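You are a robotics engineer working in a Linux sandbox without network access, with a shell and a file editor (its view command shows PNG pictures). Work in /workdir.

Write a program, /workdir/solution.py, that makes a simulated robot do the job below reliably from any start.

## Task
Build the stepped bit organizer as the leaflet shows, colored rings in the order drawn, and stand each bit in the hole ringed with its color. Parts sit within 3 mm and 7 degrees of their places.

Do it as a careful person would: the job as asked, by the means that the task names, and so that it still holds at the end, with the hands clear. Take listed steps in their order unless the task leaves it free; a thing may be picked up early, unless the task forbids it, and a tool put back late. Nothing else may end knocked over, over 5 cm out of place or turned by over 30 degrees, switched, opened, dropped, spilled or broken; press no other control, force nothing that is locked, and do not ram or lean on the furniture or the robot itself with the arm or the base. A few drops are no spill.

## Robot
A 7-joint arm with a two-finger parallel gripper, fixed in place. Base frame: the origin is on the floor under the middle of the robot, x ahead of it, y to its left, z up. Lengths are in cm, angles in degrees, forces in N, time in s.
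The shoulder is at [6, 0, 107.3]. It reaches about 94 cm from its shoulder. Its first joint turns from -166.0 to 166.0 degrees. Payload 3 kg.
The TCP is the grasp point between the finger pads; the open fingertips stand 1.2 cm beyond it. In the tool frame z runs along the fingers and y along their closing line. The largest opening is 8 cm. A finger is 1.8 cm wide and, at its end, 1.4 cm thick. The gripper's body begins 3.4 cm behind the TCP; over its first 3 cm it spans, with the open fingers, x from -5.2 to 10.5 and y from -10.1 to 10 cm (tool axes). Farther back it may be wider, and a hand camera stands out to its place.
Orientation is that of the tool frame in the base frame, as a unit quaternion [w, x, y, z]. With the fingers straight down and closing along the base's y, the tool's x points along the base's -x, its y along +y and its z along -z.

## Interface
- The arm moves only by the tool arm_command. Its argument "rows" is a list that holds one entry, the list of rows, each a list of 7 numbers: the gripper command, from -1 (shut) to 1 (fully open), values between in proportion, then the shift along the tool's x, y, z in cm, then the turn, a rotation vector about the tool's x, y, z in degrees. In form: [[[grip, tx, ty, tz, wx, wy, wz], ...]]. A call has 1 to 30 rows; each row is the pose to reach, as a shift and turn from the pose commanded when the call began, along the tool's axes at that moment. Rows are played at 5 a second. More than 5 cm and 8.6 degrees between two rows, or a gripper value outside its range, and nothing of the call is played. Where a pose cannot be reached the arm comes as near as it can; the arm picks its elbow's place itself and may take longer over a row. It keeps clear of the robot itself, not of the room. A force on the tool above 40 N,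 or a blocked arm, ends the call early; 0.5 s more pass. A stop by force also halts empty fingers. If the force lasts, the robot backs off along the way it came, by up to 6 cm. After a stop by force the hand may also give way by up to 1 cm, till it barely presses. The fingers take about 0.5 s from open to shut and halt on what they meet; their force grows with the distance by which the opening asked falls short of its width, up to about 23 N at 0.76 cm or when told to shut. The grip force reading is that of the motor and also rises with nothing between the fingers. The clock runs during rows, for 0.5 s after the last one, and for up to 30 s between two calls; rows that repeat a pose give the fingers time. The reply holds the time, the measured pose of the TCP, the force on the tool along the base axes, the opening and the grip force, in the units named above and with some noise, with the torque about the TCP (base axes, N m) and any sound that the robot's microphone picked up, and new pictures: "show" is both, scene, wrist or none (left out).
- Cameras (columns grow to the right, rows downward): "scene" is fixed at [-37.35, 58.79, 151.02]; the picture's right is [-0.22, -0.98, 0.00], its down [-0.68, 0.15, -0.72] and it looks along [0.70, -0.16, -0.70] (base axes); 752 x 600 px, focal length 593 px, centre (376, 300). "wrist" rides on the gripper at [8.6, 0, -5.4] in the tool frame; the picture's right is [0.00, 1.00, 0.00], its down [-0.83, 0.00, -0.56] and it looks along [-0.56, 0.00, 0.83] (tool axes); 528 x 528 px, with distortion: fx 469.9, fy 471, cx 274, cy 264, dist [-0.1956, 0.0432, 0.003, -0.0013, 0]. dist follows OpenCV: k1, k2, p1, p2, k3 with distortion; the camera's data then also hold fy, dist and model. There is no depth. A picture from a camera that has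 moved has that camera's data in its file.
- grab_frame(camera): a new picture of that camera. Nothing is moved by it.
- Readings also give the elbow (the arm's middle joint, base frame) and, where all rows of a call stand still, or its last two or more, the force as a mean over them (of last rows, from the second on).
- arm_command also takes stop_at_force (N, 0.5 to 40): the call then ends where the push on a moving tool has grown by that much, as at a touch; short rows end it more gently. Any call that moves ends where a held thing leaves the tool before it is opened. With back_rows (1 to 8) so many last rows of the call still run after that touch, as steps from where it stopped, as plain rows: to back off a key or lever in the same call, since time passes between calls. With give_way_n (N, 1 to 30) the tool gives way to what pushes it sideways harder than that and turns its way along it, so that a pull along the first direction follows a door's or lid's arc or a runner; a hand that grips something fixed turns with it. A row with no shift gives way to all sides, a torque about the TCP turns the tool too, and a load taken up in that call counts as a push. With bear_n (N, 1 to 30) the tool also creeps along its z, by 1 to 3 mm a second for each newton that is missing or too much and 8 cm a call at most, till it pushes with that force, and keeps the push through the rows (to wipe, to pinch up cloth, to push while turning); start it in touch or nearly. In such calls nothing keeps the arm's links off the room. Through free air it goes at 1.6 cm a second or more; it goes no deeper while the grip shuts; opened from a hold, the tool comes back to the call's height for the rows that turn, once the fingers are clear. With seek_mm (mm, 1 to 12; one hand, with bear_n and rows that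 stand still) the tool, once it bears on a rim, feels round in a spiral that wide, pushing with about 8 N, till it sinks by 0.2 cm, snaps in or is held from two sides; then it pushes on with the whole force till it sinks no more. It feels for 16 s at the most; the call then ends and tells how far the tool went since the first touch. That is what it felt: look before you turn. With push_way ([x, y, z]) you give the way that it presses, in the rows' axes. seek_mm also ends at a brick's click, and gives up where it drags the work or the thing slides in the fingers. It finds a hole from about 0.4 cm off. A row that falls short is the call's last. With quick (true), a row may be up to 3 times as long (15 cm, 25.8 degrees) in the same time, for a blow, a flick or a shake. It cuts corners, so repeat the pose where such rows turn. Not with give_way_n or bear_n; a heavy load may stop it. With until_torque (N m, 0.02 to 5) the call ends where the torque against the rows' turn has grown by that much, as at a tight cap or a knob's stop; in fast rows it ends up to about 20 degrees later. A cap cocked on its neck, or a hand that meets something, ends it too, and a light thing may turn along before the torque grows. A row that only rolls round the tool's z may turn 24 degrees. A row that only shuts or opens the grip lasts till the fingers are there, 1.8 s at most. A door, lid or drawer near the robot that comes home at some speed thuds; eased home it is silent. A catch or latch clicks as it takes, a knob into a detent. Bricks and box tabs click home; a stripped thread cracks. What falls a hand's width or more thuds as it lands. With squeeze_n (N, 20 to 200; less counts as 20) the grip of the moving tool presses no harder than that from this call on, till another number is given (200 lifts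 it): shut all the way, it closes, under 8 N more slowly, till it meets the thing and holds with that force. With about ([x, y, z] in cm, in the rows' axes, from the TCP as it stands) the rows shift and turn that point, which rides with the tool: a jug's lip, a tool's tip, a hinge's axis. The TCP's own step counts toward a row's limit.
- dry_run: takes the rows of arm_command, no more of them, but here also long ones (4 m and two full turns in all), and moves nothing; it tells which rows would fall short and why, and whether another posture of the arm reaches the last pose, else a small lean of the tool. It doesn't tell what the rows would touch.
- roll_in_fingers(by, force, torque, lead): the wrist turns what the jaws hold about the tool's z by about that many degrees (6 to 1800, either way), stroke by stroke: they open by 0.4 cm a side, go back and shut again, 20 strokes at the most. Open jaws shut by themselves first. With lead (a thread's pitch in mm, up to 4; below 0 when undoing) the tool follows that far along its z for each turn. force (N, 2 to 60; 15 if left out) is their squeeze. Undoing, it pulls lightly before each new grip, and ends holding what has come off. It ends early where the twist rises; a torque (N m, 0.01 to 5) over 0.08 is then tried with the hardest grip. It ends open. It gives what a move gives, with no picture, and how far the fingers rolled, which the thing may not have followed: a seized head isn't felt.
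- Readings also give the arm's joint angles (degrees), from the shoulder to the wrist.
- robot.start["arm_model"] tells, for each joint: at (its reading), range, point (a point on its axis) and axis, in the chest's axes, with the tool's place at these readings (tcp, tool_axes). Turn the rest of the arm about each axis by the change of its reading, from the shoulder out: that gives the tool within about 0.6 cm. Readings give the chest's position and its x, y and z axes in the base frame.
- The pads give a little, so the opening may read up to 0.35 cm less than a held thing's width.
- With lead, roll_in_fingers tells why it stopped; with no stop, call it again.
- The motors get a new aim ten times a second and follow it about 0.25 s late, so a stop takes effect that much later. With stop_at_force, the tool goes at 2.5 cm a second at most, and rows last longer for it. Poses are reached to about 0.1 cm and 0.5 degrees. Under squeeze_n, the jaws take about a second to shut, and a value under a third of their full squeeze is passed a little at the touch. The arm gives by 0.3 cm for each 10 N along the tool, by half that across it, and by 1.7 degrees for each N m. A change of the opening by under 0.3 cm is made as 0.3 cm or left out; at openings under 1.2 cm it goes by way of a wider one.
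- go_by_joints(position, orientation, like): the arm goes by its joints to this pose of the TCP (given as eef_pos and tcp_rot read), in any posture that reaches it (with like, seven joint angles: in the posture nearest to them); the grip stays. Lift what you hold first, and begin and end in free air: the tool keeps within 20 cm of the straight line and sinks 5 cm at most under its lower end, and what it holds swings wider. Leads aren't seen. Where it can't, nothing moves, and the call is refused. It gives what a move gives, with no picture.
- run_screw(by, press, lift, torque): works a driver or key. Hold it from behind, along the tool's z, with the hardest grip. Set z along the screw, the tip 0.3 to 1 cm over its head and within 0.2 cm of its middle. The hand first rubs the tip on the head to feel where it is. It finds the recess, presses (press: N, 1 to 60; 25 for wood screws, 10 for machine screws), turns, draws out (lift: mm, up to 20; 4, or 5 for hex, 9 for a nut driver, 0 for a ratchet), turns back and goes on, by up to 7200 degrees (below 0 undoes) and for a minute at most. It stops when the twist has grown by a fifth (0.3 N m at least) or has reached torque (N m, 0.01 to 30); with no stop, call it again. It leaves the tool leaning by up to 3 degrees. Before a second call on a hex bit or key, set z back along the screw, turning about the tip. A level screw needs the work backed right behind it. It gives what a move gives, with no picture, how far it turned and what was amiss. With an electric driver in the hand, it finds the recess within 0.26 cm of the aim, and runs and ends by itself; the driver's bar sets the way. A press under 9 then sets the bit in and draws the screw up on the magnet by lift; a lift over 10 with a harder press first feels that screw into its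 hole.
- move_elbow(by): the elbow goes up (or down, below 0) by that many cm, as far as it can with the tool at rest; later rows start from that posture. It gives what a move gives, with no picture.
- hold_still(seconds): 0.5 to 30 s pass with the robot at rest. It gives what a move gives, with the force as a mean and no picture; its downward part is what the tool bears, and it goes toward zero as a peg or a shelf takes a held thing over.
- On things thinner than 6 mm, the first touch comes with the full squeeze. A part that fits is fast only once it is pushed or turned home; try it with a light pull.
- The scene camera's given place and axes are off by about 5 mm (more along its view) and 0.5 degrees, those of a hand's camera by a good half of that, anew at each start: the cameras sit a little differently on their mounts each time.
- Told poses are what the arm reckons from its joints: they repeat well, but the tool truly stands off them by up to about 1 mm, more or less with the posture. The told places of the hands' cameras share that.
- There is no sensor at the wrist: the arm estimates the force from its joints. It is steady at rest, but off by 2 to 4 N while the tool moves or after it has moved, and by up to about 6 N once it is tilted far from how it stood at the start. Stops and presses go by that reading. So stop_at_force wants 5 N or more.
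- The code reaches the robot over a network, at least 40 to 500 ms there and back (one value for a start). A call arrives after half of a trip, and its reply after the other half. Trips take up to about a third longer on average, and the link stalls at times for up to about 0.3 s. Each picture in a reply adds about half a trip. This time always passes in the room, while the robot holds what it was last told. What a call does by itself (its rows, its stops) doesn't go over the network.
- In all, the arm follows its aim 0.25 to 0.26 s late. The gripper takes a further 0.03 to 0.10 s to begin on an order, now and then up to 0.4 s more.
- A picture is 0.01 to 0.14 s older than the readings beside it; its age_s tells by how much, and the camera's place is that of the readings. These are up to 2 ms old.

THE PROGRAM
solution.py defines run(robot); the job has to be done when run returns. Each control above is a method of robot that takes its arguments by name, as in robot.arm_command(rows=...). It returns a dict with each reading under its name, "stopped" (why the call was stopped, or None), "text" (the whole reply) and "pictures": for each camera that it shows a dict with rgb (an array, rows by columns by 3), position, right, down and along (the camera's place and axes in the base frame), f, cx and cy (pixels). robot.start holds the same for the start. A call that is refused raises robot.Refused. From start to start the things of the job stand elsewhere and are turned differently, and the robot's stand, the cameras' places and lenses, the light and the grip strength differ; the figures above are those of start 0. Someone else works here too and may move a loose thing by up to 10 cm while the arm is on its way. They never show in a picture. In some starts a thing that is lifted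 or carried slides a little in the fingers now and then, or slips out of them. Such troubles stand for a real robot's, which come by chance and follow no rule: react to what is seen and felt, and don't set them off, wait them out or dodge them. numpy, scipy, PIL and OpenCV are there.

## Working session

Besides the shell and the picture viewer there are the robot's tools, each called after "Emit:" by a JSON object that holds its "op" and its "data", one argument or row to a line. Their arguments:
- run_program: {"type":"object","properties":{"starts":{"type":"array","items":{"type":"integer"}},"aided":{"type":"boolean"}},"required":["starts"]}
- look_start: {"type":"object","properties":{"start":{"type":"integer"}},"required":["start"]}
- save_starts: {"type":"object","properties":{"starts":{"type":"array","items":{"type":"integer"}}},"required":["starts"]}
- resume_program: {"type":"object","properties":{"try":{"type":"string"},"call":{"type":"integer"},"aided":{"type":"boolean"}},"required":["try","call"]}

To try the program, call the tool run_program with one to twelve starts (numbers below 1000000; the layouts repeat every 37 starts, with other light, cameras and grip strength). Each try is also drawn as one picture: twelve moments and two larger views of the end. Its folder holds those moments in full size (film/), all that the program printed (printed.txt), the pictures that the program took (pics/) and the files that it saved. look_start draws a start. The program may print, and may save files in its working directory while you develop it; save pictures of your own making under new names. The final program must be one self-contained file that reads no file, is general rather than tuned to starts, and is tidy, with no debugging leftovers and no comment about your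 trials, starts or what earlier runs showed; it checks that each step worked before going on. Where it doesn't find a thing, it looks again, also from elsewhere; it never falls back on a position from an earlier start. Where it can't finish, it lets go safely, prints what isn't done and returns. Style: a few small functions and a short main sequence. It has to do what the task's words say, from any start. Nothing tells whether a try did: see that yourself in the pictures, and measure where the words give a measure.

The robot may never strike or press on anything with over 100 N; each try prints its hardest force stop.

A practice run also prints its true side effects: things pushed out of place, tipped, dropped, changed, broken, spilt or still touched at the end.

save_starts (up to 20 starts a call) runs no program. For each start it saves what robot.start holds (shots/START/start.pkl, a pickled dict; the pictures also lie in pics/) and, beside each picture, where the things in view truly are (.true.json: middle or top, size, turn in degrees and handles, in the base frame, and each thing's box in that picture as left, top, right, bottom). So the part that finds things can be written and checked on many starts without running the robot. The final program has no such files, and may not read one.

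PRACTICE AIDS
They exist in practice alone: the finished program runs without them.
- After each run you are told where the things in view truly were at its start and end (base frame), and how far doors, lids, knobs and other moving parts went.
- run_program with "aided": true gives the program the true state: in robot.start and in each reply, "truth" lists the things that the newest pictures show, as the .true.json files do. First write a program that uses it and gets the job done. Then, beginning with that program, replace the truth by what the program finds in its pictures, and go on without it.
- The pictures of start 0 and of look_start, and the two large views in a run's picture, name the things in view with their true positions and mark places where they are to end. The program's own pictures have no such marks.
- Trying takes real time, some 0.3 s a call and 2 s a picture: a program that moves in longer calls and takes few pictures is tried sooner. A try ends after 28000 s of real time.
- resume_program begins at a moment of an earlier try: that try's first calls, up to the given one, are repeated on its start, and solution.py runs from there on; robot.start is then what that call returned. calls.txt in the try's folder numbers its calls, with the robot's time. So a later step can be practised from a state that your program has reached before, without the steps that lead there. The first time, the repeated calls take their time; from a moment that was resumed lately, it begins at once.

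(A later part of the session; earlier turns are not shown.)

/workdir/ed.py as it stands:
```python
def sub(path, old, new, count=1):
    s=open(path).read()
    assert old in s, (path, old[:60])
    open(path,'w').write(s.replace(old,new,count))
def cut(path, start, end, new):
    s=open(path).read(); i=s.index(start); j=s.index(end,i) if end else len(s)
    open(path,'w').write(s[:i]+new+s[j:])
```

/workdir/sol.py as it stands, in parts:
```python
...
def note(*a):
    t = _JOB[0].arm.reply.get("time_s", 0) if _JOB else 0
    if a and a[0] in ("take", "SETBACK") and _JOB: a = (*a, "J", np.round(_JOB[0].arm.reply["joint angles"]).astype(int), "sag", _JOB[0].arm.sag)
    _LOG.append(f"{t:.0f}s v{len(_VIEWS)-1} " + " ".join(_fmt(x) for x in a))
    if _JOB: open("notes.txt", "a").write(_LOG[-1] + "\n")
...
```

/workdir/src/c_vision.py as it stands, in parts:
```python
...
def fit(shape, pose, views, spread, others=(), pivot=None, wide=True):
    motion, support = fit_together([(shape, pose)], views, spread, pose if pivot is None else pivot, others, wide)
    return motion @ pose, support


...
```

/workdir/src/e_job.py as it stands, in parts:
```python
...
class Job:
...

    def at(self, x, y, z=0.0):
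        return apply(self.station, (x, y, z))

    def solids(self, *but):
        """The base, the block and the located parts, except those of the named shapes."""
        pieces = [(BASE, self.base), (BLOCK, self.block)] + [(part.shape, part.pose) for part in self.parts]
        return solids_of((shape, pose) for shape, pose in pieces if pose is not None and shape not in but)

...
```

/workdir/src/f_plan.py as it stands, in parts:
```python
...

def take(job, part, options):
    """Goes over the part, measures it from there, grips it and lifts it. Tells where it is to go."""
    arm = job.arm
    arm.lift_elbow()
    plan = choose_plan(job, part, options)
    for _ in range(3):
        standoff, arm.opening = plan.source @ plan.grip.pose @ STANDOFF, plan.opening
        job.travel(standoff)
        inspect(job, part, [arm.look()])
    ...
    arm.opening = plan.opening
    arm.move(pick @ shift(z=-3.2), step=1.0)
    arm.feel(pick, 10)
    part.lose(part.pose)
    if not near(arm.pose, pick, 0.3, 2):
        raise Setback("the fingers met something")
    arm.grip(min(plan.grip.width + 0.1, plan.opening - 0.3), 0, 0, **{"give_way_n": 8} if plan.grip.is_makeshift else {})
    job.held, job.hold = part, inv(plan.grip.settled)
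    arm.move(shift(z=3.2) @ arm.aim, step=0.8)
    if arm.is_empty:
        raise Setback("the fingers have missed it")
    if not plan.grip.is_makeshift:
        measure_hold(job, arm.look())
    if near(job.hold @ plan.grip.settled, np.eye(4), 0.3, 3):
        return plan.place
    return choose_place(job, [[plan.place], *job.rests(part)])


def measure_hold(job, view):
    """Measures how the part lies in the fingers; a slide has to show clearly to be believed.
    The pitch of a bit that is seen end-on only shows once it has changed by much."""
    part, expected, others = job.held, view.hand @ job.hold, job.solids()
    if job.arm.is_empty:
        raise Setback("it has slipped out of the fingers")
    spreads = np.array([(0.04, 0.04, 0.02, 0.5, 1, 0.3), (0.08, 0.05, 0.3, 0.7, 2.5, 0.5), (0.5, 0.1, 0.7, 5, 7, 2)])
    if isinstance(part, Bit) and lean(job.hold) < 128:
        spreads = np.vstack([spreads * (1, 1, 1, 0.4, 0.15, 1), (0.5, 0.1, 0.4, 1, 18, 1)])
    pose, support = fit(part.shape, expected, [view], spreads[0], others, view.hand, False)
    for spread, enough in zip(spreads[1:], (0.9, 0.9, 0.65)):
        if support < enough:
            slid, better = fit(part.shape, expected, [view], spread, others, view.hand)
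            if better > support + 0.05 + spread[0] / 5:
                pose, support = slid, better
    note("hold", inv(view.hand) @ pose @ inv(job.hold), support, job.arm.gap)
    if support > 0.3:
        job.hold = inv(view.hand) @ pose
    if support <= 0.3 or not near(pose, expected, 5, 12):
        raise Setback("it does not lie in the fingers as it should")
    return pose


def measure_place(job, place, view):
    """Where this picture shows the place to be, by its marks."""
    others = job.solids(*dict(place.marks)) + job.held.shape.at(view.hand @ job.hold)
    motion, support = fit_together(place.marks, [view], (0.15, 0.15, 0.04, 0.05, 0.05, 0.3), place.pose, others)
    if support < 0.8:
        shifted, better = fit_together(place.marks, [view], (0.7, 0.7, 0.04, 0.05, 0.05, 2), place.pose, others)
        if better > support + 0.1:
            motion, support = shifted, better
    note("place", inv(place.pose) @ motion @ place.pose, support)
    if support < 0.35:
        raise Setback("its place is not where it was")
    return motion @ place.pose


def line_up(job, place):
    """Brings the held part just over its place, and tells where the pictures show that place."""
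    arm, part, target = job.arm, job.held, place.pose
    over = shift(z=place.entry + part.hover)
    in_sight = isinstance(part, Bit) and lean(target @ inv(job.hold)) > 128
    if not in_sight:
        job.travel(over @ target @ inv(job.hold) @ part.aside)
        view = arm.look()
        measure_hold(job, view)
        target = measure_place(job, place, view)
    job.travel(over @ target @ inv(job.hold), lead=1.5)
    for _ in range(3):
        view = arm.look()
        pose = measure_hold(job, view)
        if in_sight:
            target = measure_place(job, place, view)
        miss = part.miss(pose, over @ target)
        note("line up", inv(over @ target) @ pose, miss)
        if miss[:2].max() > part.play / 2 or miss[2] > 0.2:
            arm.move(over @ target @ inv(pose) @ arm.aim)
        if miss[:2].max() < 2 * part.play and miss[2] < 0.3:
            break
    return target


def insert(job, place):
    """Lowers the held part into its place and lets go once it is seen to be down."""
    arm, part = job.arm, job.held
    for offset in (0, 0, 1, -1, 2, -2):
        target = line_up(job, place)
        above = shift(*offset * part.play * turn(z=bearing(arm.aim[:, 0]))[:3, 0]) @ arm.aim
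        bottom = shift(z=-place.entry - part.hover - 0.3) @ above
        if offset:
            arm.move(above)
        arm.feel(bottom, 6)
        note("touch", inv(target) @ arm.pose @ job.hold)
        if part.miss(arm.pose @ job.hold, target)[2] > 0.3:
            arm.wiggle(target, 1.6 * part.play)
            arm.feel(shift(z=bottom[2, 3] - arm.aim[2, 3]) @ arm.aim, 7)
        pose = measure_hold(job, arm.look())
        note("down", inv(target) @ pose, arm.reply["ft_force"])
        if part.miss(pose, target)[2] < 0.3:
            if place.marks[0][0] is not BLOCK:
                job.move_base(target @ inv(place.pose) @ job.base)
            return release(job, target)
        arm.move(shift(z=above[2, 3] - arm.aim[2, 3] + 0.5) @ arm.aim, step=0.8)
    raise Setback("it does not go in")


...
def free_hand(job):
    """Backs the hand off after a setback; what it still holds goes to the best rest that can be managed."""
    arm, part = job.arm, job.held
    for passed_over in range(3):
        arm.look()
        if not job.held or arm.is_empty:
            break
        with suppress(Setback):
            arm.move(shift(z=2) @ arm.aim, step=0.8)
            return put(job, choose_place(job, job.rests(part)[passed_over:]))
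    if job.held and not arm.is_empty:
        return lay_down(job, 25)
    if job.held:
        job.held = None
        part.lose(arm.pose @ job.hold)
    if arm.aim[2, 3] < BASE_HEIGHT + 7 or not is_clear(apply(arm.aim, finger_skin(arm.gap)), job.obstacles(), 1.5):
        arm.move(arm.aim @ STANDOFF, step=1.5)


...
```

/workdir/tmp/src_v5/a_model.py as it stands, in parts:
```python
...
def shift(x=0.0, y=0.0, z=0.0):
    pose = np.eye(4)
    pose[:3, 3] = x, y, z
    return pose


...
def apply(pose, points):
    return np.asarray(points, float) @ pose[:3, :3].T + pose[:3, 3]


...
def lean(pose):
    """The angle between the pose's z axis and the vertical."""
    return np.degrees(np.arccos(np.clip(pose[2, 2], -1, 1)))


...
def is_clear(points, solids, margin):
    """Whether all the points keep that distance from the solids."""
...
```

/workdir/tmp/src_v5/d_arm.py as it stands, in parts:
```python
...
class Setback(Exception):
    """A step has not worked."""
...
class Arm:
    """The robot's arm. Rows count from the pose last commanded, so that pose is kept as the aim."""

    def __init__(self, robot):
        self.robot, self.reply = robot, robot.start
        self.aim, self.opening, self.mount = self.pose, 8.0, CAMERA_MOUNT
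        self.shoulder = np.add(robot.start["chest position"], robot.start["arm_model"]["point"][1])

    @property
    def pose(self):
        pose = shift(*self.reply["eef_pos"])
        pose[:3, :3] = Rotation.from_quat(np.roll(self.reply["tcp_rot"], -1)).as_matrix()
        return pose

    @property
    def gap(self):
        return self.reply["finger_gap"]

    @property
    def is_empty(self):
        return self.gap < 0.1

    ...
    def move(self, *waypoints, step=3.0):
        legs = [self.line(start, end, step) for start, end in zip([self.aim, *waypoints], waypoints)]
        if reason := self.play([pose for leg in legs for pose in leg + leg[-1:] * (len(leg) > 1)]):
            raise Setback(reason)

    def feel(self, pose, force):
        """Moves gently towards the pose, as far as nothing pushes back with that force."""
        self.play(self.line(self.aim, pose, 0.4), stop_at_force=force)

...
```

```bash
cd /workdir && python - <<'E'
from ed import *
A,B,C,D,E_,F=['src/'+n for n in ('a_model.py','b_kit.py','c_vision.py','d_arm.py','e_job.py','f_plan.py')]
cut(F,'def measure_hold(','def measure_place(','''def measure_hold(job, view):
    """Measures how the part lies in the fingers; a slide has to show clearly to be believed."""
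    part, expected, others = job.held, view.hand @ job.hold, job.solids()
    if job.arm.is_empty:
        raise Setback("it has slipped out of the fingers")
    spreads = np.array([(0.04, 0.04, 0.02, 0.5, 1, 0.3), (0.08, 0.05, 0.3, 0.7, 2.5, 0.5), (0.5, 0.1, 0.7, 5, 7, 2)])
    if job.is_end_on:
        spreads *= (1, 1, 1, 0.3, 0.1, 1)
    pose, support = fit(part.shape, expected, [view], spreads[0], others, view.hand, False)
    for spread in spreads[1:]:
        if support < 0.9:
            slid, better = fit(part.shape, expected, [view], spread, others, view.hand)
            if better > support + 0.05 + spread[0] / 5:
                pose, support = slid, better
    note("hold", inv(view.hand) @ pose @ inv(job.hold), support, job.arm.gap)
    if support < 0.3:
        raise Setback("it does not lie in the fingers as it should")
    job.hold = inv(view.hand) @ pose
    return pose


''')
sub(E_,'''    def at(self, x, y, z=0.0):''','''    @property
    def is_end_on(self):
        """Whether a bit is held so that its head hides its shank, and its tilt cannot be seen."""
        return isinstance(self.held, Bit) and lean(self.hold) < 128

    def at(self, x, y, z=0.0):''')
sub(F,"in_sight = isinstance(part, Bit) and lean(target @ inv(job.hold)) > 128","in_sight = isinstance(part, Bit) and not job.is_end_on")
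sub(F,"for offset in (0, 0, 1, -1, 2, -2):","for offset in (0, 0) if job.is_end_on else (0, 0, 1, -1, 2, -2):")
sub(F,"for passed_over in range(3):","for passed_over in range(job.is_end_on, 3):")
sub(F,'''    arm.move(shift(z=3.2) @ arm.aim, step=0.8)
    if arm.is_empty:
        raise Setback("the fingers have missed it")
''','''    lift(job, plan.source)
''')
sub(F,'''def take(job, part, options):''','''def lift(job, pose):
    """Lifts the part just gripped; one that pokes under something is first drawn out along its axis."""
    arm, skin = job.arm, apply(pose, job.held.shape.skin)
    if not all(is_clear(skin + (0, 0, height), job.solids(), -0.1) for height in (2, 3.5)):
        arm.feel(shift(*2.5 * pose[:3, 2]) @ arm.aim, 8)
    arm.move(shift(z=3.2) @ arm.aim, step=0.8)
    if arm.is_empty:
        raise Setback("the fingers have missed it")


def take(job, part, options):''')
E
./build.sh; grep -n "blue" runs/028_start66/notes.txt | cut -c1-200 | head -12; grep -A12 "take blue" runs/028_start66/notes.txt | cut -c1-170 | head -40
```

```text
13:38s v6 bit blue 0 0.06
194:689s v102 inspect blue bit 0.75 [-0.07  0.13  0.   -0.35 -0.08 -0.  ]
195:695s v103 inspect blue bit 0.86 [-0.03 -0.05  0.   -0.23 -0.07  0.  ]
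196:695s v103 take blue bit [ 24.22 -11.4    2.75 155.33   0.44  89.94] 3.30 8.20 [-27.54  -3.97  -1.    80.18 -61.52  80.18] J [ 60  37 -42 126 -85  33 -28] sag 8.68
199:711s v104 SETBACK install blue bit stopped in row 4: the held thing left the tool; the commanded pose is now the measured one [ -22.39   -8.22    8.54 -135.78   93.3    27.51] J [ 45  14  18 146  
200:728s v108 locate blue bit 0.43 [-21.32  -4.74  -1.01  85.93 -55.13  88.62]
201:742s v109 inspect blue bit 0.42 [ 0.04 -0.03 -0.03 -0.69 -0.78 -0.  ]
202:742s v109 take blue bit [ -20.54   -6.73   -0.19   45.49 -173.9    -2.22] 5.68 -1.40 [-27.54  -3.97  -1.    80.18 -61.52  80.18] J [ 94  25 -38 133  32  30  45] sag 8.98
205:773s v112 locate blue bit 0.53 [-27.52  -4.06  -0.73  82.63 -62.42  79.93]
206:786s v113 inspect blue bit 0.47 [-0.01  0.03  0.08 -0.49 -0.05  0.  ]
207:786s v113 take blue bit [ -26.44   -8.03   -0.31 -133.59  101.32   20.96] 3.30 7.40 [   4.43   -4.64    1.6    -0.      0.   -119.4 ] J [ 62  20   7 144  57  -6 -50] sag 1.94
210:799s v114 SETBACK install blue bit stopped in row 14: the held thing left the tool; the commanded pose is now the measured one [-15.88  -8.7    6.87 171.53 -36.25  23.62] J [ 86  20 -34 134  -4  3
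695s v103 take blue bit [ 24.22 -11.4    2.75 155.33   0.44  89.94] 3.30 8.20 [-27.54  -3.97  -1.    80.18 -61.52  80.18] J [ 60  37 -42 126 -85  33 -28] sag 8.68
704s v104 hold [ 0.04  0.   -0.09 -0.01  0.01 -0.  ] 0.93 1.75
711s v104 STOP stopped in row 4: the held thing left the tool; the commanded pose is now the measured one [1.5, 0.7, 1.0]
711s v104 SETBACK install blue bit stopped in row 4: the held thing left the tool; the commanded pose is now the measured one [ -22.39   -8.22    8.54 -135.78   93.3    2
728s v108 locate blue bit 0.43 [-21.32  -4.74  -1.01  85.93 -55.13  88.62]
742s v109 inspect blue bit 0.42 [ 0.04 -0.03 -0.03 -0.69 -0.78 -0.  ]
742s v109 take blue bit [ -20.54   -6.73   -0.19   45.49 -173.9    -2.22] 5.68 -1.40 [-27.54  -3.97  -1.    80.18 -61.52  80.18] J [ 94  25 -38 133  32  30  45] sag 8.98
749s v109 GRIP None [ 0.01 -0.   -0.    0.    0.   -0.  ] [-0.1, -0.7, 1.0] 4.26
759s v109 ELBOW [99.0, 26.8, -36.7, 130.9, 34.0, 30.0, 60.3] [91.3, 24.6, -29.5, 131.3, 27.2, 28.1, 65.0] 7.04 [-0.06 -0.01 -0.02 -0.04  0.18 -0.08]
773s v112 locate blue bit 0.53 [-27.52  -4.06  -0.73  82.63 -62.42  79.93]
786s v113 inspect blue bit 0.47 [-0.01  0.03  0.08 -0.49 -0.05  0.  ]
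786s v113 take blue bit [ -26.44   -8.03   -0.31 -133.59  101.32   20.96] 3.30 7.40 [   4.43   -4.64    1.6    -0.      0.   -119.4 ] J [ 62  20   7 144  57  -6 -50] sag 
796s v114 hold [-0.05  0.    0.03 -0.01 -0.04 -0.02] 0.66 1.78
799s v114 STOP stopped in row 14: the held thing left the tool; the commanded pose is now the measured one [-0.4, -0.5, -1.5]
799s v114 SETBACK install blue bit stopped in row 14: the held thing left the tool; the commanded pose is now the measured one [-15.88  -8.7    6.87 171.53 -36.25  23.62]
818s v118 locate blue bit 0.42 None
834s v121 locate blue bit 0.42 None
850s v124 locate blue bit 0.42 None
861s v125 ELBOW [73.1, 23.1, -55.9, 121.8, 28.3, 55.9, 11.5] [37.4, 14.0, -18.3, 122.9, 11.0, 51.5, 23.6] 2.32 [ 0.03  0.01  0.04  0.13 -0.1   0.03]
870s v127 locate blue bit 0.42 None
900s v130 locate blue bit 0.42 None
919s v133 locate blue bit 0.42 None
935s v136 locate blue bit 0.42 None
935s v136 SETBACK install blue bit it is not found [  50.93   -8.61   13.39 -115.55  130.55    8.19] J [ -6  61  -8  49  14  66 -52] sag 1.10
```

```bash
cd /workdir && cat build.sh && wc -l src/*.py devtail.py && cat src/a_model.py src/b_kit.py
```

```text
#!/bin/bash
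cd /workdir; cat src/[a-z]_*.py devtail.py > sol.py; cp sol.py solution.py; python -c "import sol"
  189 src/a_model.py
  248 src/b_kit.py
  274 src/c_vision.py
  141 src/d_arm.py
  269 src/e_job.py
  345 src/f_plan.py
   48 devtail.py
 1514 total
"""Builds the stepped bit organizer and stands each bit in the hole ringed with its colour.

Lengths are in cm and angles in degrees. A pose is a 4 x 4 matrix, in the robot's base frame unless
said otherwise. Every part is located by fitting the edges of its model to the hand camera's
pictures: before it is taken, while it is held and after it has been set down.
"""
from collections import namedtuple
from contextlib import suppress
from functools import cached_property
from itertools import combinations, islice, product

import cv2
import numpy as np
from numpy.linalg import inv, norm
from scipy.ndimage import gaussian_filter1d
from scipy.optimize import least_squares, linear_sum_assignment
from scipy.spatial.transform import Rotation


# ------------------------------------------------------------------------------------------ poses

def shift(x=0.0, y=0.0, z=0.0):
    pose = np.eye(4)
    pose[:3, 3] = x, y, z
    return pose


def turn(x=0.0, y=0.0, z=0.0):
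    pose = np.eye(4)
    pose[:3, :3] = cv2.Rodrigues(np.radians([x, y, z]))[0]
    return pose


def from_vector(vector):
    return shift(*vector[:3]) @ turn(*vector[3:6])


def to_vector(pose):
    return np.r_[pose[:3, 3], Rotation.from_matrix(pose[:3, :3]).as_rotvec(degrees=True)]


def apply(pose, points):
    return np.asarray(points, float) @ pose[:3, :3].T + pose[:3, 3]


def bearing(vector):
    return np.degrees(np.arctan2(vector[1], vector[0]))


def lean(pose):
    """The angle between the pose's z axis and the vertical."""
    return np.degrees(np.arccos(np.clip(pose[2, 2], -1, 1)))


def wrap(angle):
    return (angle + 180) % 360 - 180


def near(pose, other, distance, angle):
    difference = to_vector(inv(pose) @ other)
    return norm(difference[:3]) < distance and norm(difference[3:]) < angle


def circle(radius, count=12):
    angles = np.linspace(0, 2 * np.pi, count, endpoint=False)
    return radius * np.c_[np.cos(angles), np.sin(angles), 0 * angles]


# ----------------------------------------------------------------------------------------- shapes

class Solid:
    """A box, or a cylinder about its z axis."""

    def __init__(self, pose, half, is_round=False):
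        self.pose, self.half, self.is_round = pose, np.array(half, float), is_round
        self.inverse = inv(pose)
        extent = np.abs(pose[:3, :3]) @ self.half
        self.bounds = np.r_[pose[:3, 3] + extent, extent - pose[:3, 3]]

    def moved(self, pose):
        return Solid(pose @ self.pose, self.half, self.is_round)

    def distance(self, points):
        local = apply(self.inverse, points)
        beyond = np.abs(local) - self.half
        if self.is_round:
            beyond = np.c_[norm(local[:, :2], axis=1) - self.half[0], beyond[:, 2]]
        return norm(np.maximum(beyond, 0), axis=1) + np.minimum(beyond.max(1), 0)

    def hides(self, points, eye, margin):
        """Whether the solid, grown by the margin, stands between each point and the eye."""
        start = apply(self.inverse, eye)
        way = apply(self.inverse, points) - start + 1e-9
        half = self.half + margin
        ends = np.array([-half - start, half - start])[:, None] / way
        enter, leave = ends.min(0).max(1), ends.max(0).min(1)
        if self.is_round:
            square = (way[:, :2] ** 2).sum(1)
            middle = -way[:, :2] @ start[:2] / square
            chord = np.sqrt(np.maximum(middle ** 2 - (start[:2] @ start[:2] - half[0] ** 2) / square, 0))
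            enter, leave = np.maximum(enter, middle - chord), np.minimum(leave, middle + chord)
        return np.maximum(enter, 0) < np.minimum(leave, 1 - 4 * max(margin, 0) / norm(way, axis=1))

    def skin(self, step):
        """Points on the solid's surface."""
        points = np.array(list(product(*(np.linspace(-h, h, int(2 * h / step) + 2) for h in self.half))))
        points = points[(np.abs(points) >= self.half).any(1)]
        if self.is_round:
            points[:, :2] /= np.maximum(norm(points[:, :2], axis=1, keepdims=True) / self.half[0], 1)
        return apply(self.pose, points)


def clearance(points, solids):
    return min(solid.distance(points).min() for solid in solids)


def is_clear(points, solids, margin):
    """Whether all the points keep that distance from the solids."""
    overlaps = np.array([solid.bounds for solid in solids]) + np.r_[-points.min(0), points.max(0)] + margin
    for k in np.flatnonzero((overlaps > 0).all(1)):
        if (solids[k].distance(points[points[:, 2] < solids[k].bounds[2] + margin]) < margin).any():
            return False
    return True


def box(x, y, z):
    return Solid(shift(*np.mean([x, y, z], 1)), np.ptp([x, y, z], axis=1) / 2)


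def rod(radius, z, y=0.0):
    return Solid(shift(0, y, np.mean(z)), (radius, radius, np.ptp(z) / 2), True)


def solids_of(pieces):
    """The solids of (shape, pose) pieces."""
    return [solid.moved(pose) for shape, pose in pieces for solid in shape.solids]


def loop(corners):
    return list(zip(corners, np.roll(corners, 1, axis=0)))


def rectangle(x, y, z):
    return loop([(x[0], y[0], z), (x[1], y[0], z), (x[1], y[1], z), (x[0], y[1], z)])


def prism(x, section):
    """The edges of a section in y and z that is drawn out along x."""
    near, far = ([(end, y, z) for y, z in section] for end in x)
    return loop(near) + loop(far) + list(zip(near, far))


class Shape:
    """Solids, and the edges that show: lines, level circles (x, y, z, r) and the flanks of round
    pieces, which are given by their two rims."""

    def __init__(self, solids, lines=(), circles=(), flanks=()):
        self.solids, self.lines, self.circles, self.flanks = solids, list(lines), circles, flanks

    def at(self, pose):
        return solids_of([(self, pose)])

    @cached_property
    def skin(self):
        return np.vstack([solid.skin(0.7) for solid in self.solids])

    def flank_lines(self, eye):
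        for (x, y, z0, r0), (_, _, z1, r1) in self.flanks:
            across = eye[:2] - (x, y)
            cosine = (r0 + (r1 - r0) / (z1 - z0) * (eye[2] - z0)) / norm(across)
            for sign in (-1, 1) if abs(cosine) < 1 else ():
                angle = np.radians(bearing(across)) + sign * np.arccos(cosine)
                yield [(x + r * np.cos(angle), y + r * np.sin(angle), z) for z, r in ((z0, r0), (z1, r1))]

    def outline(self, eye):
        """Points on the edges that face the eye and the edges' directions, in the shape's frame."""
        points, tangents = [], []
        for a, b in np.array(self.lines + list(self.flank_lines(eye)), float):
            count = int(norm(b - a) / (0.01 * norm((a + b) / 2 - eye)))
            points.append(np.linspace(a, b, count + 2)[1:-1])
            tangents.append(np.tile((b - a) / norm(b - a), (count, 1)))
        for x, y, z, r in self.circles:
            count = int(700 * r / norm(eye - (x, y, z)))
            spokes = circle(1, count if count > 5 else 0)
            points.append(spokes * r + (x, y, z))
            tangents.append(np.cross((0, 0, 1), spokes))
        points, tangents = np.vstack(points), np.vstack(tangents)
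        shown = ~np.any([solid.hides(points, eye, -0.02) for solid in self.solids], axis=0)
        return points[shown], tangents[shown]


# ---------------------------------------------------------------------------------------- the kit

# The station's frame lies in the middle of the base's top: x runs to the right, y to the leaflet.
BASE_HEIGHT, MAT_Z, BENCH_Z = 77.4, -1.9, -3.4
SLOT_X, SLOT_DEPTH, STEP_LENGTH, STEP_RISE, PEG_HEIGHT = 11.9, 1.2, 4.6, 2.4, 1.2
RAIL_HALF, RAIL_HEIGHT, RING_RADIUS = (13.1, 1.6), 2.0, 1.2
HOLE_DEPTH, SHANK_RADIUS, SHANK_LENGTH, HEAD_MIDDLE = 1.6, 0.16, 3.3, 3.85
BLOCK_PLACE = shift(30, -3.25, 0.1)
BLOCK_HOLES = [shift(x, y, -HOLE_DEPTH) for x, y in product((-5, 0, 5), (-8.25, -2.75, 2.75, 8.25))]

# The leaflet's rails from the front to the back: the rings' pitch and their colours from the left.
LEAFLET = {"five hole rail": (4.4, ("pink", "green", "orange", "blue", "grey")),
           "four hole rail": (5.2, ("brown", "black", "red", "purple")),
           "three hole rail": (6.4, ("white", "yellow", "teal"))}

# Each head's profile as (height over the tip, radius).
HEADS = {"pink": ((3.3, 0.8), (4.23, 0.8), (5.5, 0.2)),
         "green": ((3.3, 0.65), (5.1, 0.65)),
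         "orange": ((3.3, 0.7), (4.72, 0.7), (5.5, 0.2)),
         "blue": ((3.3, 0.95), (4.2, 0.95)),
         "grey": ((3.3, 0.5), (3.7, 0.8), (4.7, 0.8)),
         "brown": ((3.3, 0.75), (4.9, 0.75)),
         "black": ((3.3, 0.65), (4.7, 0.65)),
         "red": ((3.3, 1.1), (4.3, 1.1)),
         "purple": ((3.3, 0.9), (3.5, 1.1), (4.3, 1.1), (4.5, 0.9)),
         "white": ((3.3, 1.0), (4.6, 1.0)),
         "yellow": ((3.3, 1.0), (3.5, 1.2), (4.2, 1.2), (4.4, 1.0)),
         "teal": ((3.3, 0.65), (4.52, 0.65), (5.7, 0.2))}

# Colours against the pale wood, as logarithms: of the green light, of red to green and of blue to green.
COLOURS = {"pink": (-0.8, 0.65, 0.85), "green": (-0.2, -1.45, -0.15), "orange": (-0.9, 0.85, -0.55),
           "blue": (-0.7, -1.1, 1.8), "grey": (-0.2, -0.4, 0.7), "brown": (-1.2, 0.2, 0.35),
           "black": (-1.5, -0.4, 0.7), "red": (-1.2, 1.35, 0.55), "purple": (-0.9, 0.1, 1.8),
           "white": (0.8, -0.4, 0.6), "yellow": (0.6, -0.1, -1.3), "teal": (-0.8, -1.55, 0.55),
           "wood": (0, 0, 0), "mat": (-1.4, -0.85, 0.5), "bench": (-0.9, 0.1, 0.05)}


def slab_shape(half, depth, marks=(), circles=()):
    """A box under its frame's origin, with further lines and circles on it."""
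    x, y = (-half[0], half[0]), (-half[1], half[1])
    edges = prism(x, [(y[0], 0), (y[1], 0), (y[1], -depth), (y[0], -depth)])
    return Shape([box(x, y, (-depth, 0))], edges + list(marks), circles)


def side_shape():
    """A stepped side over the middle of its foot; the steps rise along y."""
    ends, tops = STEP_LENGTH * (np.arange(4) - 1.5), STEP_RISE * np.arange(1, 4)
    section = [(ends[0], 0)] + [(ends[i + k], tops[i]) for i in range(3) for k in (0, 1)] + [(ends[3], 0)]
    solids = [box((-0.6, 0.6), (ends[i], ends[3]), (0, tops[i])) for i in range(3)]
    solids += [rod(0.29, (top, top + PEG_HEIGHT), end + STEP_LENGTH / 2) for end, top in zip(ends, tops)]
    return Shape(solids, prism((-0.585, 0.585), section))


def ring_places(rail):
    pitch, colours = LEAFLET[rail]
    return {colour: pitch * (i - (len(colours) - 1) / 2) for i, colour in enumerate(colours)}


def rail_shape(rail):
    circles = [(x, 0, 0, r) for x in ring_places(rail).values() for r in (RING_RADIUS, 0.36)]
    return slab_shape(RAIL_HALF, RAIL_HEIGHT, circles=circles)


def bit_shape(colour):
    """A bit that stands on the tip of its shank. The tip's small rim counts sixfold, since the aim
    depends on it; a cone meets its cylinder without a visible edge."""
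    rims = [(0, 0, z, r) for z, r in HEADS[colour]]
    shank = [(0, 0, z, SHANK_RADIUS) for z in (0, SHANK_LENGTH)]
    flanks = [shank] + list(zip(rims, rims[1:]))
    slices = [np.linspace(a, b, 2 + int(abs(a[3] - b[3]) / 0.25)) for a, b in flanks]
    solids = [rod(min(a[3], b[3]), (a[2], b[2])) for ends in slices for a, b in zip(ends, ends[1:])]
    return Shape(solids, circles=shank[:1] * 6 + (rims[::2] if len(rims) == 3 else rims), flanks=flanks)


BASE = slab_shape((13.8, 8.2), 1.8, [line for x in (-SLOT_X, SLOT_X)
                                     for line in rectangle((x - 0.64, x + 0.64), (-6.95, 6.95), 0)])
BLOCK = slab_shape((7.5, 10.75), 2.0)
MAT = box((-40, 40), (-19, 13), (BENCH_Z, MAT_Z))
FURNITURE = [MAT, box((-70, 70), (-22, 33), (BENCH_Z - 8, BENCH_Z)), box((-99, 99), (31, 40), (BENCH_Z, 60)),
             box((-23, 23), (-0.5, 1), (0, 33)).moved(shift(0, 13, BENCH_Z) @ turn(x=-33))]
HEADROOM = box((-70, 70), (-22, 33), (BENCH_Z, 0.3))

# The hand, in the tool's frame.
FINGERS_DOWN = turn(y=180)
CAMERA_MOUNT = shift(8.62, 0, -5.42) @ turn(y=-34.22) @ turn(z=90)
HAND_BODY = [box((-2.1, 2.1), (-10.1, 10.1), (-10, -3.5)), box((-5.2, -2.1), (-1.5, 1.5), (-8.5, -4.3)),
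             box((-1.5, 1.5), (-1.5, 1.5), (-2.6, 0)).moved(CAMERA_MOUNT), box((-4.5, 4.5), (-4.5, 4.5), (-16, -10))]
BODY_SKIN = np.vstack([solid.skin(0.8) for solid in HAND_BODY] + [box((-8, 8), (-8, 8), (-28, -16)).skin(3)])
FINGER = [box((-0.9, 0.9), (0, 1.4), (-0.8, 1.2)), box((-1, 1), (0.8, 2.1), (-2.0, -0.8)),
          box((-1.1, 1.1), (0, 2.7), (-3.6, -2.0))]
FINGER_SKIN = np.vstack([solid.skin(0.4) for solid in FINGER])


def finger_poses(opening):
    return [turn(z=angle) @ shift(y=opening / 2) for angle in (0, 180)]


def finger_skin(opening):
    return np.vstack([apply(pose, FINGER_SKIN) for pose in finger_poses(opening)])


# ------------------------------------------------------------------------------------------ parts

class Grip:
    """The tool's pose on a part, the part's width there and a cost. A makeshift grip only serves to move
    the part to the mat; it comes with the pose that it settles into as the pads turn the part."""

    def __init__(self, pose, width, cost, settled=None):
        self.pose, self.width, self.cost = pose, width, cost
        self.is_makeshift, self.settled = settled is not None, pose if settled is None else settled


# Where a part is put, how far it sinks in there, and the (shape, pose) pairs that the camera aims by.
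Place = namedtuple("Place", "pose entry marks", defaults=[0, ()])


def variants(pose, width, cost, pitches, settled=None):
    """A grip with the camera to either side, and pitched about the closing line."""
    hands = [(FINGERS_DOWN @ turn(z=flip) @ turn(y=pitch), abs(pitch) / 20) for flip in (0, 180) for pitch in pitches]
    return [Grip(pose @ hand, width, cost + more, None if settled is None else settled @ hand) for hand, more in hands]


class Part:
    """A loose part with its goal on the base. While its pose is None, `lost` tells where to look first.

    entry, hover, play: how far it sinks into its place, how high it waits over it and how far it may be off
    aside: where the hand stands to see the place beside the held part
    lies, attitudes: how it may be found lying, and how it may be set down to be taken anew
    """
    proof, sides, spins, rings = 0.5, (-40, 40), [np.eye(4)], ()
    rest_spots = [shift(x, y, MAT_Z) @ turn(z=angle + flip) for flip in (0, 180)
                  for x, y, angle in ((-34, -5, 90), (-22, -14, 0), (-8, -14, 0), (8, -14, 0), (22, -14, 0))]

    def __init__(self, name, shape, goal):
        self.name, self.shape, self.goal = name, shape, goal
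        self.pose, self.lost, self.done = None, None, False

    def lose(self, pose):
        self.pose, self.lost, self.done = None, pose, False

    def swatches(self, pose):
        """Coloured patches, each as its colour, a circle of points on it, and points on plain wood beside it."""
        return []

    def settled(self, pose):
        """The measured pose, refined by what is known of how the part rests."""
        return pose

    def miss(self, pose, wanted):
        """How far the part's key points lie from where they are wanted, at the most, along each axis."""
        return np.abs(apply(inv(wanted) @ pose, self.key_points) - self.key_points).max(0)

    def grounded(self, attitude):
        """The pose in that attitude that stands on the origin."""
        points = apply(attitude, self.shape.skin)
        return shift(*-(points.min(0) + points.max(0))[:2] / 2, -points[:, 2].min()) @ attitude


class Side(Part):
    entry, hover, play, aside = SLOT_DEPTH, 0.35, 0.06, shift(4.5, 2.5, -1.5)
    key_points, spread = np.array([(0, -6.9, 0), (0, 6.9, 0)]), (0.1, 0.1, 0.05, 0.3, 0.5, 0.3)
    sight, level, wide_spread = 40, MAT_Z, (0.6, 0.6, 0.6, 4, 4, 4)
    lies, attitudes = [turn(y=angle) for angle in (0, 62, -62, 90, -90, 35, -35)], [turn(z=90)]
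    grips = variants(shift(0, 3.6, 5.8) @ turn(z=90), 1.2, 0, (0, 15, -15, 30))

    def __init__(self, name, sign):
        super().__init__(name, side_shape(), shift(sign * SLOT_X, 0, -SLOT_DEPTH))
        self.parking = shift(sign * 18.5, -3, -3)

    def makeshifts(self, station):
        """Grips across the top step of a side that lies flat."""
        for sign, (angle, lift) in product((-1, 1), ((15, 0), (30, 0.3), (42, 0.5), (42, 1.05), (52, 1.05))):
            pose = shift(sign * lift, 4.6, 6.4) @ turn(y=sign * angle)
            yield from variants(pose, STEP_LENGTH, lift, [0], pose)


class Rail(Part):
    entry, hover, play, aside = PEG_HEIGHT, 0.4, 0.1, shift(6, 3.5, -4)
    key_points, spread = np.array([(x, 0, -RAIL_HEIGHT) for x in (-SLOT_X, SLOT_X)]), (0.3, 0.3, 0.3, 4, 1, 1)
    sight, level, wide_spread = 48, MAT_Z - 0.5, (0.5, 0.5, 0.6, 6, 2, 1.5)
    lies = [turn(x=angle) for angle in (0, 28, -28, 90, -90, 180)]
    attitudes = [turn(x=angle) for angle in (0, 46, -46)]
    faces = [shift(z=-1) @ turn(x=90 * k) @ shift(z=(1.0, 1.6)[k % 2]) for k in range(4)]
    grips = [grip for x in (0, 3, -3, 6, -6)
             for grip in variants(shift(x, 0, -0.35), 3.2, abs(x) / 3, (0, 15, -15, 30))]

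    def __init__(self, name, step):
        height = STEP_RISE * (step + 1) - SLOT_DEPTH + RAIL_HEIGHT
        super().__init__(name, rail_shape(name), shift(0, STEP_LENGTH * (step - 1), height))
        self.rings = [(colour, rod(RING_RADIUS, (0, 0.01)).moved(shift(x))) for colour, x in ring_places(name).items()]

    def makeshifts(self, station):
        """Grips on any face, also shallow and slanted ones."""
        slants = [*product((0, 12, -12, 22, -22), (0.1, 0.5)), (0, 0.87)]
        for (k, face), x, (roll, z) in product(enumerate(self.faces), (0, 4, -4, 8, -8), slants):
            pose, width = face @ shift(x, 0, z), (3.2, 2.0)[k % 2] + abs(roll) / 45
            yield from variants(pose @ turn(x=roll), width, abs(x) / 3 + abs(roll) / 4 + 9 * z, (0, 15, -15, 30), pose)

    def swatches(self, pose):
        beside = np.vstack([circle(0.3, 6) + (x, 0, 0) for x in (-1.7, 1.7)])
        return [("wood" if k else colour, *(apply(pose @ face @ shift(x), points) for points in (circle(0.75), beside)))
                for k, face in enumerate(self.faces) for colour, x in ring_places(self.name).items()]


class Bit(Part):
    entry, hover, play, aside = HOLE_DEPTH, 0.85, 0.15, shift(2, 0, -6)
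    key_points, spread = np.zeros((1, 3)), (0.12, 0.12, 0.02, 1.0, 1.0, 0.01)
    sight, sides, proof, wide_spread = 26, (-30, 20, 70), 0.42, (0.3, 0.3, 0.3, 9, 9, 0.01)
    spins = [turn(z=angle) for angle in range(0, 360, 15)]
    lies = [turn(z=heading) @ turn(y=-tilt) for tilt, step in ((90, 24), (120, 30), (60, 36), (150, 60), (20, 60))
            for heading in range(0, 360, step)] + [turn(y=180)]
    attitudes = [turn(y=-tilt) for tilt in (90, 102, 115, 180)]
    rest_spots = [shift(x, -6, MAT_Z) @ turn(z=angle) for x in (-27, -34) for angle in (105, 30)]

    def __init__(self, colour, rail):
        self.colour, self.rail, self.hole = colour, rail, shift(ring_places(rail.name)[colour], 0, -HOLE_DEPTH)
        super().__init__(colour + " bit", bit_shape(colour), rail.goal @ self.hole)
        heights, radii = np.transpose(HEADS[colour][::-1])
        self.crown = circle(0.45) + (0, 0, np.interp(0.45, radii[:2], heights[:2]) if radii[0] < 0.45 else heights[0])
        head, width = shift(z=HEAD_MIDDLE), 2 * max(radii)
        self.grips = [Grip(head @ FINGERS_DOWN @ turn(y=pitch) @ shift(z=-0.35), width, abs(pitch) / 10)
                      for pitch in (0, -8, -15, 12, 20, 28, 36, 42, 48)]
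        self.grips += [Grip(head @ FINGERS_DOWN @ turn(y=pitch) @ shift(z=-back), width, 5 + 4 * back)
                       for pitch in (60, 66, 72) for back in (0.35, 0.6, 0.8, 0.95, 1.07)]

    def makeshifts(self, station):
        """Grips from above and all round on a fallen bit; the jaws straddle whatever of it lies between them."""
        head, skin = apply(self.pose, (0, 0, HEAD_MIDDLE)), apply(self.pose, self.shape.skin)
        for heading, pitch, aside, depth in product(bearing(station[:, 0]) + np.arange(0, 360, 15),
                                                    (0, 15, -15, 30, -30, 45), (0, 0.5, -0.5), (0.5, 0.3, 0.12)):
            hand = shift(*head) @ turn(z=heading) @ shift(aside) @ turn(y=pitch) @ FINGERS_DOWN
            hand[2, 3] += head[2] - depth - apply(hand, FINGER_SKIN)[:, 2].min()
            x, y, z = apply(inv(hand), skin).T
            between = y[(np.abs(x) < 1.2) & (z < 1.5)]
            pose = inv(self.pose) @ hand @ shift(y=(between.min() + between.max()) / 2)
            skew = abs(np.sin(2 * np.arcsin(np.clip(pose[2, 1], -1, 1))))
            yield Grip(pose, np.ptp(between), 3 * skew + np.ptp(between) / 4 + 3 * abs(aside) - 6 * depth, pose)

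    def settled(self, pose):
        """A bit that lies about level rests on the flank of its head, with the shank a degree up."""
        head, error = shift(*apply(pose, (0, 0, HEAD_MIDDLE))), 91 - lean(pose)
        return head @ turn(*error * np.cross((0, 0, 1), pose[:3, 2])) @ inv(head) @ pose if abs(error) < 6 else pose

    def swatches(self, pose):
        wood = circle(1.42) + (0, 0, HOLE_DEPTH + 0.03)
        return [(self.colour, apply(pose, self.crown), apply(pose, wood))] if lean(pose) < 10 else []
```

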